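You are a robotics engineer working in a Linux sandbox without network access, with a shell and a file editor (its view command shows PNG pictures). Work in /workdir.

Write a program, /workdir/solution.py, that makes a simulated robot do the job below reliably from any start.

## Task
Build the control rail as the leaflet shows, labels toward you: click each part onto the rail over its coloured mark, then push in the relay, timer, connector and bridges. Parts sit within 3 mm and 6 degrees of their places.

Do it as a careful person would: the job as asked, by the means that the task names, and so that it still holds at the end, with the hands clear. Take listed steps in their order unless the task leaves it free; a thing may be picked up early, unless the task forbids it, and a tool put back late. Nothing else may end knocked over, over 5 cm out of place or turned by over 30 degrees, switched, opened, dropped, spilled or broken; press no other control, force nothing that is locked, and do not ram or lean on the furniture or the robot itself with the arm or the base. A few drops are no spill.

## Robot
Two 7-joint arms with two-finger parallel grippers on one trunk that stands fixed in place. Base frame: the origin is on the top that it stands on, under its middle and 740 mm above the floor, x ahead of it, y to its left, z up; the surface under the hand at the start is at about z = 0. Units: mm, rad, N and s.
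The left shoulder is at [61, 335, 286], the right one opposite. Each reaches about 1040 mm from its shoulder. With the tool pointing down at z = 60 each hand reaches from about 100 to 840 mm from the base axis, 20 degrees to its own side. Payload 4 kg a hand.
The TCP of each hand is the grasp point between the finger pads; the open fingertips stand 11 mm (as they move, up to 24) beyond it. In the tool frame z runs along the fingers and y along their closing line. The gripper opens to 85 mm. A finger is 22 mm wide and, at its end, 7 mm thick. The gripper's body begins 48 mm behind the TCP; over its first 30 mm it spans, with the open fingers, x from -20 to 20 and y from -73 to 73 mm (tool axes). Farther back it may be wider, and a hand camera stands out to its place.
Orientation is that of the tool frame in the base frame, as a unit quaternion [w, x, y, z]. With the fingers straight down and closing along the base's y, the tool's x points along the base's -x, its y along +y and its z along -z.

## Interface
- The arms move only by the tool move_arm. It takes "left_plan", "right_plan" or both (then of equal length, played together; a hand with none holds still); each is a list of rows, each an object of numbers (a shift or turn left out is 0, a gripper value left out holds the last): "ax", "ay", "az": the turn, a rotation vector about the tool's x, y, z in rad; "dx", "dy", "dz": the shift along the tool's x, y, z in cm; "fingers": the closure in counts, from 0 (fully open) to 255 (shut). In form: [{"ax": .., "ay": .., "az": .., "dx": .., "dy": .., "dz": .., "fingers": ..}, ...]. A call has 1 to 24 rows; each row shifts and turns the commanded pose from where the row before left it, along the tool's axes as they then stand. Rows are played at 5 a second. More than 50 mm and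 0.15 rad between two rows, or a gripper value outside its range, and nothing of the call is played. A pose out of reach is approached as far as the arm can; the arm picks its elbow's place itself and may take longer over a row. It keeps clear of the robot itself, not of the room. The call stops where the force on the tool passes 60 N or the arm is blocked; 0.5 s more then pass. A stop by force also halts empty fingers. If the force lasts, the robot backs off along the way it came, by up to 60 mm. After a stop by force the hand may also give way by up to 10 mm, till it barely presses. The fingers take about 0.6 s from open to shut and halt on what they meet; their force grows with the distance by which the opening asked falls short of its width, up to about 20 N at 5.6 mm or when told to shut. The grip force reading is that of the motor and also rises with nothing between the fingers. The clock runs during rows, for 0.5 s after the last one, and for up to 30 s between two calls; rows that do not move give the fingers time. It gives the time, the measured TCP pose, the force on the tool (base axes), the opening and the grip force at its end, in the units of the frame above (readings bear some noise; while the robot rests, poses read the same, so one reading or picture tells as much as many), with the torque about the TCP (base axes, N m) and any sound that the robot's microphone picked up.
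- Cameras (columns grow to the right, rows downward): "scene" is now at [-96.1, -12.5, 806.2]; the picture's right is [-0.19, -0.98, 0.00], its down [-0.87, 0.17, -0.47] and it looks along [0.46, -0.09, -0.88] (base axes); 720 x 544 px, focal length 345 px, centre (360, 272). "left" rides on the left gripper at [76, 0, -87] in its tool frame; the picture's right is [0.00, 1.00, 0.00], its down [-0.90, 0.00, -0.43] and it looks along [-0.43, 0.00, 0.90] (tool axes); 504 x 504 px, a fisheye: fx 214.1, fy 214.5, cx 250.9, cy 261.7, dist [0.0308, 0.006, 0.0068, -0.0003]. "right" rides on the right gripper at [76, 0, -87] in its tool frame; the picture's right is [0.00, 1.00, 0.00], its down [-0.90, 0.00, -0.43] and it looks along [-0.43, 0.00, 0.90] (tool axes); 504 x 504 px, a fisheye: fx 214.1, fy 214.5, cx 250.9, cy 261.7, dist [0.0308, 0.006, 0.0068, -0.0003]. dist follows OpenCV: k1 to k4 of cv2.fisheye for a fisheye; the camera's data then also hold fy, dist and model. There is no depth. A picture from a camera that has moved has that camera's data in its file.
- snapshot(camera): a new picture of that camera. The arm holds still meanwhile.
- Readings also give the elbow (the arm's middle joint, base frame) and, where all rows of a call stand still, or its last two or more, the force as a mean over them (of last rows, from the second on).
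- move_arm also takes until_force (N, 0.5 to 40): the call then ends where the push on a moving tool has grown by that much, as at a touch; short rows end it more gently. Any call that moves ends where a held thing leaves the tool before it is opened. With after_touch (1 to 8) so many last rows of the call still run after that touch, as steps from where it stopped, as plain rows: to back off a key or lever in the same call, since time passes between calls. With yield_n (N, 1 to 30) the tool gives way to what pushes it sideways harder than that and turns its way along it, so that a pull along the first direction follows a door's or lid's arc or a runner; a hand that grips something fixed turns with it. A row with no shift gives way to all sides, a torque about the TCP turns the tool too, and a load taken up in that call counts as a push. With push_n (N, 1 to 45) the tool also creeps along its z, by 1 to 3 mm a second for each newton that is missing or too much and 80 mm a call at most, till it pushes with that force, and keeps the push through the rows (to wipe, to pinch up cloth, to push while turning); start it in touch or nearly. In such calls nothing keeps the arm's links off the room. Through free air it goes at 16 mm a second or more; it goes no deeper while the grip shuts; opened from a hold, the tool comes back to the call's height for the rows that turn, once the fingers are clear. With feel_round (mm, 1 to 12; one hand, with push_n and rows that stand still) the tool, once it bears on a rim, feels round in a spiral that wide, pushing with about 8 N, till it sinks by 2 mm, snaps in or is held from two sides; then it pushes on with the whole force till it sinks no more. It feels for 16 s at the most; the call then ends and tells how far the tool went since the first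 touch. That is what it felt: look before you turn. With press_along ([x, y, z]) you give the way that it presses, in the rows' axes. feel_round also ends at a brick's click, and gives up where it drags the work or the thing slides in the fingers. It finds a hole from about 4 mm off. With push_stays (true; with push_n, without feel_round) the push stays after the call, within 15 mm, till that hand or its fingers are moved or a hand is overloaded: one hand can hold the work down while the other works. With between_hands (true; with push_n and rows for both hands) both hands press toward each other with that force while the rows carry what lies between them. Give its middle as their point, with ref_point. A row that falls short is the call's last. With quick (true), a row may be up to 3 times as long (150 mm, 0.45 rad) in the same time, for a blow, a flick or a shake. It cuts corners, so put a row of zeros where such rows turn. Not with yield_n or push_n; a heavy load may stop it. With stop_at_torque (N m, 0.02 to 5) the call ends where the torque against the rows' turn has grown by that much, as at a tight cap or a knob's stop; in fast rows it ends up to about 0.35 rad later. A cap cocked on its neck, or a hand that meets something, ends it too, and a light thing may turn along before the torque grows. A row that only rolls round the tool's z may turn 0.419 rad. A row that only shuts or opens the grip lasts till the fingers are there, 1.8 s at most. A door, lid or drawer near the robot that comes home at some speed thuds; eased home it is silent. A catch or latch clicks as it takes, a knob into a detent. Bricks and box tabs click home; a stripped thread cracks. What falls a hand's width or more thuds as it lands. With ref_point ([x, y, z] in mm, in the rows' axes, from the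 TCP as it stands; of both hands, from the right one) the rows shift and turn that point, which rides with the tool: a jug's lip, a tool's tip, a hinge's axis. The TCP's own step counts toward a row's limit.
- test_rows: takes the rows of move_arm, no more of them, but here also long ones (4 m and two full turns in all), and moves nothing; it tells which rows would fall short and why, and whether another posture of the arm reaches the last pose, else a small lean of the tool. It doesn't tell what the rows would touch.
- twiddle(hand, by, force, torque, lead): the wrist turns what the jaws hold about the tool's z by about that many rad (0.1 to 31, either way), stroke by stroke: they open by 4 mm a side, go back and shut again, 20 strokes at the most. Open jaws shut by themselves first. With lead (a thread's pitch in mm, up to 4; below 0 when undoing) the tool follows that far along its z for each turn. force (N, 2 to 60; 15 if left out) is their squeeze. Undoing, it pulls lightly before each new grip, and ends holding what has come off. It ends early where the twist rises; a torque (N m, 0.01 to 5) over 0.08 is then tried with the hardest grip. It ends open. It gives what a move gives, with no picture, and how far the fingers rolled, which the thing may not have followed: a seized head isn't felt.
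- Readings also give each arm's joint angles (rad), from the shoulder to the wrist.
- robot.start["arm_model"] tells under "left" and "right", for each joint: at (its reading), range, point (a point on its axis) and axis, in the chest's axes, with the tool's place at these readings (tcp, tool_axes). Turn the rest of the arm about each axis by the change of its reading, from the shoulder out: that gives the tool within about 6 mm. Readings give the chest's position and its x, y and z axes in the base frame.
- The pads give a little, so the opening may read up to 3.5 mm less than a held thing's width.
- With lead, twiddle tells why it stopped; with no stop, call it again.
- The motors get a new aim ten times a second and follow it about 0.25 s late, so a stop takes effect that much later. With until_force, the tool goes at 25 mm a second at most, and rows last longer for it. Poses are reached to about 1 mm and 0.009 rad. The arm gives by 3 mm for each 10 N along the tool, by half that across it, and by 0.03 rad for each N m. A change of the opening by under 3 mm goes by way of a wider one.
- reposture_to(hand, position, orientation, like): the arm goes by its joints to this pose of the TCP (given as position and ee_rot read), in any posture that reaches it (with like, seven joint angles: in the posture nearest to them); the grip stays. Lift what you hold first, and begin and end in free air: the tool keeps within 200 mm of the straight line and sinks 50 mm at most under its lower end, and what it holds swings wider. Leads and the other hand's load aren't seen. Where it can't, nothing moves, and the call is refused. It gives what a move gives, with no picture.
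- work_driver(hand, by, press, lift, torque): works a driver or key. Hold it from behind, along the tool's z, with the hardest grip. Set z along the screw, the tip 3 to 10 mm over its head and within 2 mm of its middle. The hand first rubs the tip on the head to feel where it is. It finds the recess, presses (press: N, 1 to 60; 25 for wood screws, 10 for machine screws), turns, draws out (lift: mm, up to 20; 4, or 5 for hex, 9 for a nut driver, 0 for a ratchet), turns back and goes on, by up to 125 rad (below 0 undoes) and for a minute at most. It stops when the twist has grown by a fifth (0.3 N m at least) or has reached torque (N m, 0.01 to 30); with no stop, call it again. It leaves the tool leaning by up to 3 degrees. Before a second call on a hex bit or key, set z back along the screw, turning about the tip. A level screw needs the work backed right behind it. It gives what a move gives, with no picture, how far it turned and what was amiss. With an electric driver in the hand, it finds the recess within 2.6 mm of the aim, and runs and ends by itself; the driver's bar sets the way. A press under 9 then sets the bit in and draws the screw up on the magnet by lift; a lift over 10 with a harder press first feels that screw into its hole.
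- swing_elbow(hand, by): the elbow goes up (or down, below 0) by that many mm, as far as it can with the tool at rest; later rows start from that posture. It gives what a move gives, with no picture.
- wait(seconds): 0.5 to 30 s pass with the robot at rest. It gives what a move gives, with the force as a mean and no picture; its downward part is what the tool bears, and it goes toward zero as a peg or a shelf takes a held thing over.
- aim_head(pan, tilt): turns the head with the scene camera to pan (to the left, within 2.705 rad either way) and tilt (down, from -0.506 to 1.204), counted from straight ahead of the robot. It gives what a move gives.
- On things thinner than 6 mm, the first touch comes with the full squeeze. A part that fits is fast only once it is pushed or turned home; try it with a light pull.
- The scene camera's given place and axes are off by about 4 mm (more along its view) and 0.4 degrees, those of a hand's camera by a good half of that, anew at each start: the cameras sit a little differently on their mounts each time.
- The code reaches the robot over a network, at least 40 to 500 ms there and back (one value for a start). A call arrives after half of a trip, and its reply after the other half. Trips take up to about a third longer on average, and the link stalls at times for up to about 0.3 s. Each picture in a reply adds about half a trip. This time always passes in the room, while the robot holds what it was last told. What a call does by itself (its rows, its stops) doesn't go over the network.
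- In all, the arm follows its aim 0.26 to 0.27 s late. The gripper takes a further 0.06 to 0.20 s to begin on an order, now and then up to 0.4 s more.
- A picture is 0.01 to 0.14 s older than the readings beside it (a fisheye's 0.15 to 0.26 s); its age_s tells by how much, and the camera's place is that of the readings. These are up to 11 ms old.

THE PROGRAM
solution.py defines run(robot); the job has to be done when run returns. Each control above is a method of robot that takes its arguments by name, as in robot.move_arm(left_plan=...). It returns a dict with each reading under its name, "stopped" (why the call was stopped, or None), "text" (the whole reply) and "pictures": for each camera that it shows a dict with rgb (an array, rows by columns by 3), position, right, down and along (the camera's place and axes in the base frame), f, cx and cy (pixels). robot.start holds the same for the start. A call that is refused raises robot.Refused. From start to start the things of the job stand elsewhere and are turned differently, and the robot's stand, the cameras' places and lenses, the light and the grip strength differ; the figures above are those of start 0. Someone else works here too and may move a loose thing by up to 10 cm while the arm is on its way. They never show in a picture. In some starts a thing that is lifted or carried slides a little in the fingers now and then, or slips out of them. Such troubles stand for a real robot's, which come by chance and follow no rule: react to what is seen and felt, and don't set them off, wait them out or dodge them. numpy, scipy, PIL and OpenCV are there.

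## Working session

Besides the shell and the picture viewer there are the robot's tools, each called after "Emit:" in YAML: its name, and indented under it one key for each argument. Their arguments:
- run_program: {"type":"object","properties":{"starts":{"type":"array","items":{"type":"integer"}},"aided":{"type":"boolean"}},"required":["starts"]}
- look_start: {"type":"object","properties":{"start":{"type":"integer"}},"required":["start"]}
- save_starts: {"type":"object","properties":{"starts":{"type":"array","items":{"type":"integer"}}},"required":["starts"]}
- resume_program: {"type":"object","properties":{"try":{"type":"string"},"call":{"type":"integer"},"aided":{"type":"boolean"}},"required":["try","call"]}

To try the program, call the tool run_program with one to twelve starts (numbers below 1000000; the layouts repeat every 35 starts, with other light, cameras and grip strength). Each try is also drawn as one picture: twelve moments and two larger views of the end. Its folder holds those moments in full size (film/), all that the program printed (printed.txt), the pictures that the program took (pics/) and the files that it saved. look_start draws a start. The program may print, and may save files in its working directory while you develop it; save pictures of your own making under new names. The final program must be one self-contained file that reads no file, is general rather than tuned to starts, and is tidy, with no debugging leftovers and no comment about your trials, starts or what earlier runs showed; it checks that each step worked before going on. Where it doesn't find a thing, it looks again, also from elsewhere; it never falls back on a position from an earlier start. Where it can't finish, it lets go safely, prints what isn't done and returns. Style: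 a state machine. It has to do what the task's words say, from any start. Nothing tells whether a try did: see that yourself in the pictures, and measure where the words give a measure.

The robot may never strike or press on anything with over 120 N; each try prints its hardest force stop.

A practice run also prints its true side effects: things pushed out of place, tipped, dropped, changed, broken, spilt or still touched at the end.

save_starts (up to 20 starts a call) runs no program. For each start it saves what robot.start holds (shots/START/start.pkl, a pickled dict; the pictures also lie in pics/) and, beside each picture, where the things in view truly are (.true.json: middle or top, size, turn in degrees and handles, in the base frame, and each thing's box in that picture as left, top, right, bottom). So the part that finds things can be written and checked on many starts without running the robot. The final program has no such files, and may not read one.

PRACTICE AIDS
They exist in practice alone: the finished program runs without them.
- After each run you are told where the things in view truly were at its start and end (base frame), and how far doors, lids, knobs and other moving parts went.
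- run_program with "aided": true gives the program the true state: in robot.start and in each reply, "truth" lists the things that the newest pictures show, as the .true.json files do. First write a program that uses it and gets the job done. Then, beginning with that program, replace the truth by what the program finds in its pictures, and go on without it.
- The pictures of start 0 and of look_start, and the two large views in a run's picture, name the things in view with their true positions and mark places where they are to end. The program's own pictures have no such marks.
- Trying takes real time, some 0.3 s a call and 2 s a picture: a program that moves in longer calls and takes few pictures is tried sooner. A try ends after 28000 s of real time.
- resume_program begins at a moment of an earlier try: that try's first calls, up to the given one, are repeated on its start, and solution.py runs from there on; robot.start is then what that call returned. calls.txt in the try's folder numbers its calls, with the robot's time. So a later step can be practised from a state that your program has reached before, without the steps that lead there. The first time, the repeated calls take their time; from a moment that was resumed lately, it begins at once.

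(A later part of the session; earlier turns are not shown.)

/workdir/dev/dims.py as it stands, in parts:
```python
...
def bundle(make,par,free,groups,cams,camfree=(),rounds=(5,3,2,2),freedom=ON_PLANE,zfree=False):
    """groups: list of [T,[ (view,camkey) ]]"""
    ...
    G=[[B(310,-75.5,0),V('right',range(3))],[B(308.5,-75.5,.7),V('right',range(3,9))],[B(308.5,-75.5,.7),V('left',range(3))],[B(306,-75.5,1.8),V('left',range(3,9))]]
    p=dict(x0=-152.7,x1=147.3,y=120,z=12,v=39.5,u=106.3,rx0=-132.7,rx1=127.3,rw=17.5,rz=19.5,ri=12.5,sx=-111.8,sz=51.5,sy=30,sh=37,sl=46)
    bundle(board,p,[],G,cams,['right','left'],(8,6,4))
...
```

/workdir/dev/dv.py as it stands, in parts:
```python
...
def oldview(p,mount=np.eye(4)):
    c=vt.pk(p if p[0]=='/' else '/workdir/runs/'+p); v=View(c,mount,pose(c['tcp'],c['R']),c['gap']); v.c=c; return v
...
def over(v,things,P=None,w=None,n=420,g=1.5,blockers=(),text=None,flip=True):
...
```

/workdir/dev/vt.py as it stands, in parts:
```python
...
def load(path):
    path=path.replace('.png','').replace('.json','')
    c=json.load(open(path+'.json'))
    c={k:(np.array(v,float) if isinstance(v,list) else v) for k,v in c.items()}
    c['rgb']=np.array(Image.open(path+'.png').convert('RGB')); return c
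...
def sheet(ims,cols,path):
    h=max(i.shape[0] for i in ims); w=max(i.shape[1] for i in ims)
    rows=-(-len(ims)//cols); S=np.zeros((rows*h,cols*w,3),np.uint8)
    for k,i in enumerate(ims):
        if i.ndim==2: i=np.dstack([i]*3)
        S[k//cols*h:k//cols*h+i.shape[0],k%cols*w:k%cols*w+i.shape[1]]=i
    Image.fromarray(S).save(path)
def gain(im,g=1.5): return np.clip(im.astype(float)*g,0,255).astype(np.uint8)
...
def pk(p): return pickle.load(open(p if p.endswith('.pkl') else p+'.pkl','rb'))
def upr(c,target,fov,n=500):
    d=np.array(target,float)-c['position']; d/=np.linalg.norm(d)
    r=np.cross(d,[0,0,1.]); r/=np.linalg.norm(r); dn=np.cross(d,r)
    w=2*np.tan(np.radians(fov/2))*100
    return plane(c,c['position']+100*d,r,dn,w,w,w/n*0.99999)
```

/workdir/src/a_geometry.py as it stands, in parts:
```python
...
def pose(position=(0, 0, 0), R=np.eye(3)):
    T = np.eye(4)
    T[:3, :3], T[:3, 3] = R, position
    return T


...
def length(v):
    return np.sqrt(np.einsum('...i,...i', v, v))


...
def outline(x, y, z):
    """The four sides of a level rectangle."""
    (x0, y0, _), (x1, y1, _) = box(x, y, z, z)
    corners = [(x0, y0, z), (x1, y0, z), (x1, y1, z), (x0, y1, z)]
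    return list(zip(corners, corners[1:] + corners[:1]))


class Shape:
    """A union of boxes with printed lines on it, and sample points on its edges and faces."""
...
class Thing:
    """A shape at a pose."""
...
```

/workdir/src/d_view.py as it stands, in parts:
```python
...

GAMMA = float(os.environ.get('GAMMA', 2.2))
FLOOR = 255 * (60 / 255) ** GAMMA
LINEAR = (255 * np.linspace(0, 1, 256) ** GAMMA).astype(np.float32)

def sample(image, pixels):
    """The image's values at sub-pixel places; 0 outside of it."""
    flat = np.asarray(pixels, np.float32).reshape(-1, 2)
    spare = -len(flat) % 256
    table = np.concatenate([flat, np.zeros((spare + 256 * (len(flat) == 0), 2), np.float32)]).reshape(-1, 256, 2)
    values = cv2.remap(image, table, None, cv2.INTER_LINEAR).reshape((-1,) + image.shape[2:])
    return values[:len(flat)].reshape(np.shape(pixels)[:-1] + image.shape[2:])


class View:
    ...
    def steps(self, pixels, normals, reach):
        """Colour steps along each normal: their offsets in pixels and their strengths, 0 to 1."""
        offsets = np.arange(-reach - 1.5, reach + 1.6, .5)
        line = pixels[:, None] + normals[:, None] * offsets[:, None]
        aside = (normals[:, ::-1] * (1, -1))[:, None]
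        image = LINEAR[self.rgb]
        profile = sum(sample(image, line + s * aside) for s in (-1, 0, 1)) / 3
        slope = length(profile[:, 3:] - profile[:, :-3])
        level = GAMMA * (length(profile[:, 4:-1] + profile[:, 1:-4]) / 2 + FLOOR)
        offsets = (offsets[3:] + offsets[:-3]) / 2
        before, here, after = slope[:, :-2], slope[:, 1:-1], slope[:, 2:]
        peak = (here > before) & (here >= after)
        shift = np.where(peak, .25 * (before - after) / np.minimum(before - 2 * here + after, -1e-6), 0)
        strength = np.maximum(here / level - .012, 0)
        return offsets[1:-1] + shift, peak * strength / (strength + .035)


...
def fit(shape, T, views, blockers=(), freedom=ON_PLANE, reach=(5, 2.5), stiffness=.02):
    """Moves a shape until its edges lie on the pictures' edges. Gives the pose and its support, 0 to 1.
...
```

```bash
cd /workdir/dev; python3 - <<'E'
s=open('../src/d_view.py').read()
s=s.replace("image = LINEAR[self.rgb]\n","image = self.rgb.astype(np.float32)\n")
s=s[:s.index("GAMMA = float")]+s[s.index("def sample(image"):]
s=s.replace("level = GAMMA * (length(profile[:, 4:-1] + profile[:, 1:-4]) / 2 + FLOOR)","level = length(profile[:, 4:-1] + profile[:, 1:-4]) / 2 + 50")
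open('../src/d_view.py','w').write(s)
E
sed -i 's/v=39.5,u=106.3,/v=39.5,u=106.1,/' dims.py; python3 dims.py | tail -7
cat > dims2.py <<'E'
exec(open('/workdir/dev/dims.py').read().split("if __name__")[0])
cams=pickle.load(open('cams0.pkl','rb'))
def V(*n):
    o=[]
    for p in n:
        v=oldview(p); o.append((v,v.c['hand']))
    return o
P=lambda x,y,a,z=0:pose([x,y,z],rot('z',a))
def feet(w,l,fi,fz): return [box(w,(fi,l/2),0,fz),box(w,(-l/2,-fi),0,fz)]
def pocketed(w,l,z0,z1,px,py,pz):
    return [box(w,l,z0,pz),box(w,(-l/2,py[0]),pz,z1),box(w,(py[1],l/2),pz,z1),box((-w/2,-px/2),py,pz,z1),box((px/2,w/2),py,pz,z1)]
def term(w,l,fi,fz,sh,tl,h,hx,hy): return Shape(feet(w,l,fi,fz)+[box(w,l,fz,sh),box(w,tl,sh,h)],outline(hx,hy,h) if hx else [],1.9)
def block(w,l,h): return Shape([box(w,l,0,h)],[],1.9)
def sock(w,l,fi,fz,h,px,py,pz): return Shape(feet(w,l,fi,fz)+pocketed(w,l,fz,h,px,(-py/2,py/2),pz),[],1.9)
def psu(w,l,fi,fz,h,px,y0,y1,pz,lx,l0,l1): return Shape(feet(w,l,fi,fz)+pocketed(w,l,fz,h,px,(y0,y1),pz),outline(lx,(l0,l1),h),1.9)
def brk(w,l,fi,fz,sh,tl,h,tx,t0,t1,th): return Shape(feet(w,l,fi,fz)+[box(w,l,fz,sh),box(w,tl,sh,h),box(tx,(t0,t1),h,th)],[],1.9)
def bridge(w,l,z0,h,p,d,t): return Shape([box(w,l,z0,h),box((p-d/2,p+d/2),d,t,z0),box((-p-d/2,-p+d/2),d,t,z0)],[],1.9)
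A='008_start0/'; B='006_start0/'
jobs={
'timer':(block,dict(w=16,l=29,h=33),[[P(492,-385,100),V(A+'timer_0',A+'timer_1',A+'timer_2')]],''),
'relay':(block,dict(w=16,l=29,h=36),[[P(130,-265,10),V(A+'conn_0',A+'conn_1')]],''),
'conn':(block,dict(w=24,l=10,h=22),[[P(170,-240,80),V(A+'conn_0',A+'conn_1')]],''),
'sock':(sock,dict(w=22,l=56,fi=18,fz=6,h=28,px=17,py=30,pz=18),[[P(435,-514,66),V(A+'teal_0',A+'teal_1',A+'teal_2')]],''),
'psu':(psu,dict(w=40,l=56,fi=18,fz=6,h=56,px=25,y0=-21.5,y1=-11,pz=46,lx=36,l0=-4,l1=25),[[P(559,-338,161),V(B+'psu_top',B+'psu_held0')]],''),
'brk':(brk,dict(w=18,l=56,fi=18,fz=6,sh=42,tl=38,h=56,tx=14,t0=-13,t1=-5,th=63),[[P(210,-528,-61),V(A+'brk_0',A+'brk_1')]],''),
'stop':(term,dict(w=10,l=46,fi=18,fz=6,sh=22,tl=30,h=38,hx=0,hy=0),[[P(549,191,48),V(A+'stop_0',A+'stop_1',A+'stop_2')]],'hx hy'),
'term':(term,dict(w=12,l=52,fi=18,fz=6,sh=31,tl=36,h=46,hx=4.5,hy=4.5),[[P(418,0,57),V(B+'grey_top',B+'grey_held0')]],''),
'bridge':(bridge,dict(w=23,l=9,z0=11,h=27,p=6.2,d=4,t=2),[[pose([204,44,4.5],rot('z',40)@rot('x',90))@pose([0,0,-13.5]),V(A+'bridge_0',A+'bridge_1',A+'bridge_2')]],'t'),
}
ims=[]
for n,(mk,p,G,fixed) in jobs.items():
    print(n); S=mk(**p)
    for v,h in G[0][1]: v.pose=v.given@cams[h]
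    vs=[v for v,h in G[0][1]]; T0=G[0][0]
    tries=[(0,0,a) for a in (0,-8,8)] if n not in('timer','conn','term') else [(x,y,a) for a in range(0,180,20) for x,y in((0,0),(6,0),(-6,0),(0,6),(0,-6))]
    if n=='term': T0[:2,3]=vs[1].tool[:2,3]
    T,s=max((fit(S,pose([x,y,0])@pose(T0[:3,3],rot('z',a)@T0[:3,:3]),vs,reach=(12,6,3)) for x,y,a in tries),key=lambda r:r[1]); G[0][0]=T
    p=bundle(mk,p,[k for k in p if k not in fixed.split()],G,cams,rounds=(6,4,3,2,2))
    ims+=[over(v,Thing(mk(**p),G[0][0]),n=300,g=1.5 if n!='stop' else 2.2) for v in vs[:2]]
sheet(ims,6,'/workdir/v/a.png')
E
python3 dims2.py
```

```text
x0=-152.39(0.04)  x1=146.67(0.04)  y=119.53(0.02)  z=11.69(0.03)  v=39.44(0.01)  rx0=-131.85(0.10)  rx1=126.88(0.08)  rw=17.59(0.01)  rz=19.32(0.03)  ri=12.46(0.01)  sx=-111.93(0.03)  sz=50.92(0.04)  sy=29.52(0.04)  sh=34.73(0.06)  sl=45.55(0.04)  rms 0.30 w 0.82
    at [310.   -75.29   0.  ] -89.9
    at [308.56 -75.47   0.  ] -89.3
    at [309.24 -75.01   0.  ] -89.4
    at [306.18 -75.54   0.  ] -88.2
right [-0.42 -1.13  0.29] [-0.04  0.22  0.24]
left [ 1.09 -1.63 -4.16] [-0.17  0.14  0.08]
timer
w=15.17(0.06)  l=28.13(0.04)  h=35.82(0.03)  rms 0.49 w 0.68
    at [ 492.84 -377.7     0.  ] -123.9
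relay
w=15.25(0.10)  l=28.33(0.08)  h=35.40(0.05)  rms 0.42 w 0.78
    at [ 129.9  -265.11    0.  ] 10.4
conn
w=23.33(0.11)  l=9.27(0.05)  h=25.38(0.06)  rms 0.37 w 0.76
    at [ 170.32 -250.84    0.  ] 78.1
sock
w=21.78(0.03)  l=55.79(0.05)  fi=19.03(0.08)  fz=5.49(0.08)  h=27.70(0.03)  px=16.72(0.04)  py=29.86(0.06)  pz=19.85(0.06)  rms 0.37 w 0.76
    at [ 434.26 -514.6     0.  ] 65.8
psu
w=38.83(0.09)  l=56.15(0.09)  fi=18.10(0.11)  fz=5.11(0.25)  h=56.53(0.14)  px=24.72(0.13)  y0=-21.50(0.06)  y1=-10.59(0.06)  pz=47.06(0.21)  lx=33.53(0.09)  l0=-3.88(0.05)  l1=23.88(0.07)  rms 0.33 w 0.76
    at [ 558.29 -338.47    0.  ] 160.8
brk
w=17.69(0.04)  l=56.03(0.15)  fi=18.18(0.20)  fz=5.56(0.20)  sh=39.39(0.07)  tl=35.73(0.15)  h=55.59(0.05)  tx=13.29(0.09)  t0=-13.84(0.18)  t1=-7.52(0.12)  th=61.98(0.08)  rms 0.37 w 0.72
    at [ 209.6  -528.47    0.  ] -61.2
stop
w=9.64(0.03)  l=46.07(0.08)  fi=18.64(0.10)  fz=5.68(0.07)  sh=20.98(0.04)  tl=29.51(0.09)  h=37.37(0.03)  rms 0.38 w 0.75
    at [549.86 191.08   0.  ] 47.7
term
w=12.35(0.10)  l=51.64(0.11)  fi=19.12(0.13)  fz=5.65(0.22)  sh=30.89(0.26)  tl=36.81(0.14)  h=45.45(0.15)  hx=4.60(0.18)  hy=4.87(0.18)  rms 0.34 w 0.65
    at [418.67   0.04   0.  ] 56.9
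bridge
w=22.22(0.06)  l=8.34(0.07)  z0=12.85(0.42)  h=28.19(0.42)  p=6.17(0.73)  d=0.04(0.73)  rms 0.47 w 0.74
    at [195.29  55.2    4.5 ] 40.8
```

View /workdir/v/a.png

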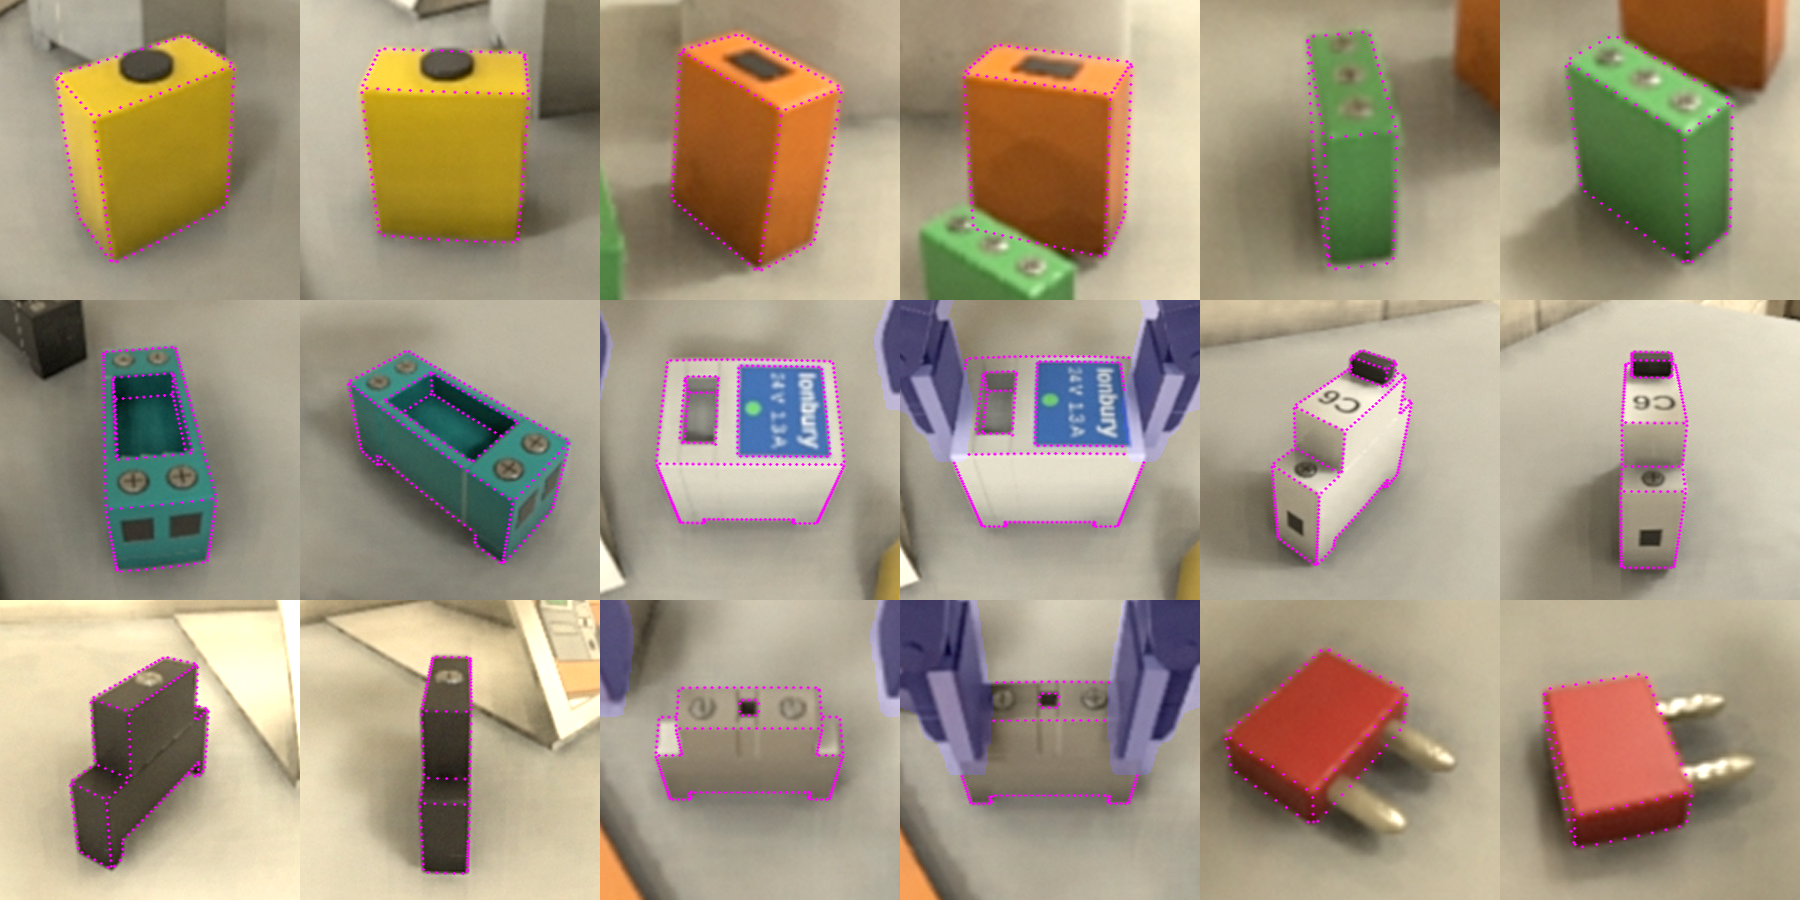

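```bash
cd /workdir/dev; ls ../runs/005_start0 | tr '\n' ' '; cat > /tmp/a.py <<'E'
exec(open('/workdir/dev/dv.py').read())
ims=[gain(vt.upr(vt.pk('/workdir/runs/008_start0/conn_0'),[170,-251,14],20,500),1.6),gain(vt.upr(vt.pk('/workdir/runs/008_start0/mast_0'),[170,-251,14],16,500),1.6)]
for f in sorted(glob.glob('/workdir/runs/005_start0/leaf*.pkl'))[-4:]:
    c=vt.pk(f); ims.append(cv2.resize(gain(c['rgb'][::-1,::-1][130:464,85:419],1.2),(500,500),interpolation=cv2.INTER_CUBIC))
sheet(ims,3,'/workdir/v/a.png')
E
python3 /tmp/a.py
```

```text
cal_left0.pkl cal_left1.pkl cal_left2.pkl cal_left3.pkl cal_left4.pkl cal_left5.pkl cal_left6.pkl cal_left7.pkl cal_left8.pkl cal_right0.pkl cal_right1.pkl cal_right2.pkl cal_right3.pkl cal_right4.pkl cal_right5.pkl cal_right6.pkl cal_right7.pkl cal_right8.pkl calls.txt calnw_left1.pkl calnw_left3.pkl calnw_right1.pkl calnw_right3.pkl film film.png leaf0.pkl leaf1.pkl leaf2.pkl leaf3.pkl leaf4.pkl leaf5.pkl leaf6.pkl leaf7.pkl leaf8.pkl pics printed.txt solution.py 
```

View /workdir/v/a.png

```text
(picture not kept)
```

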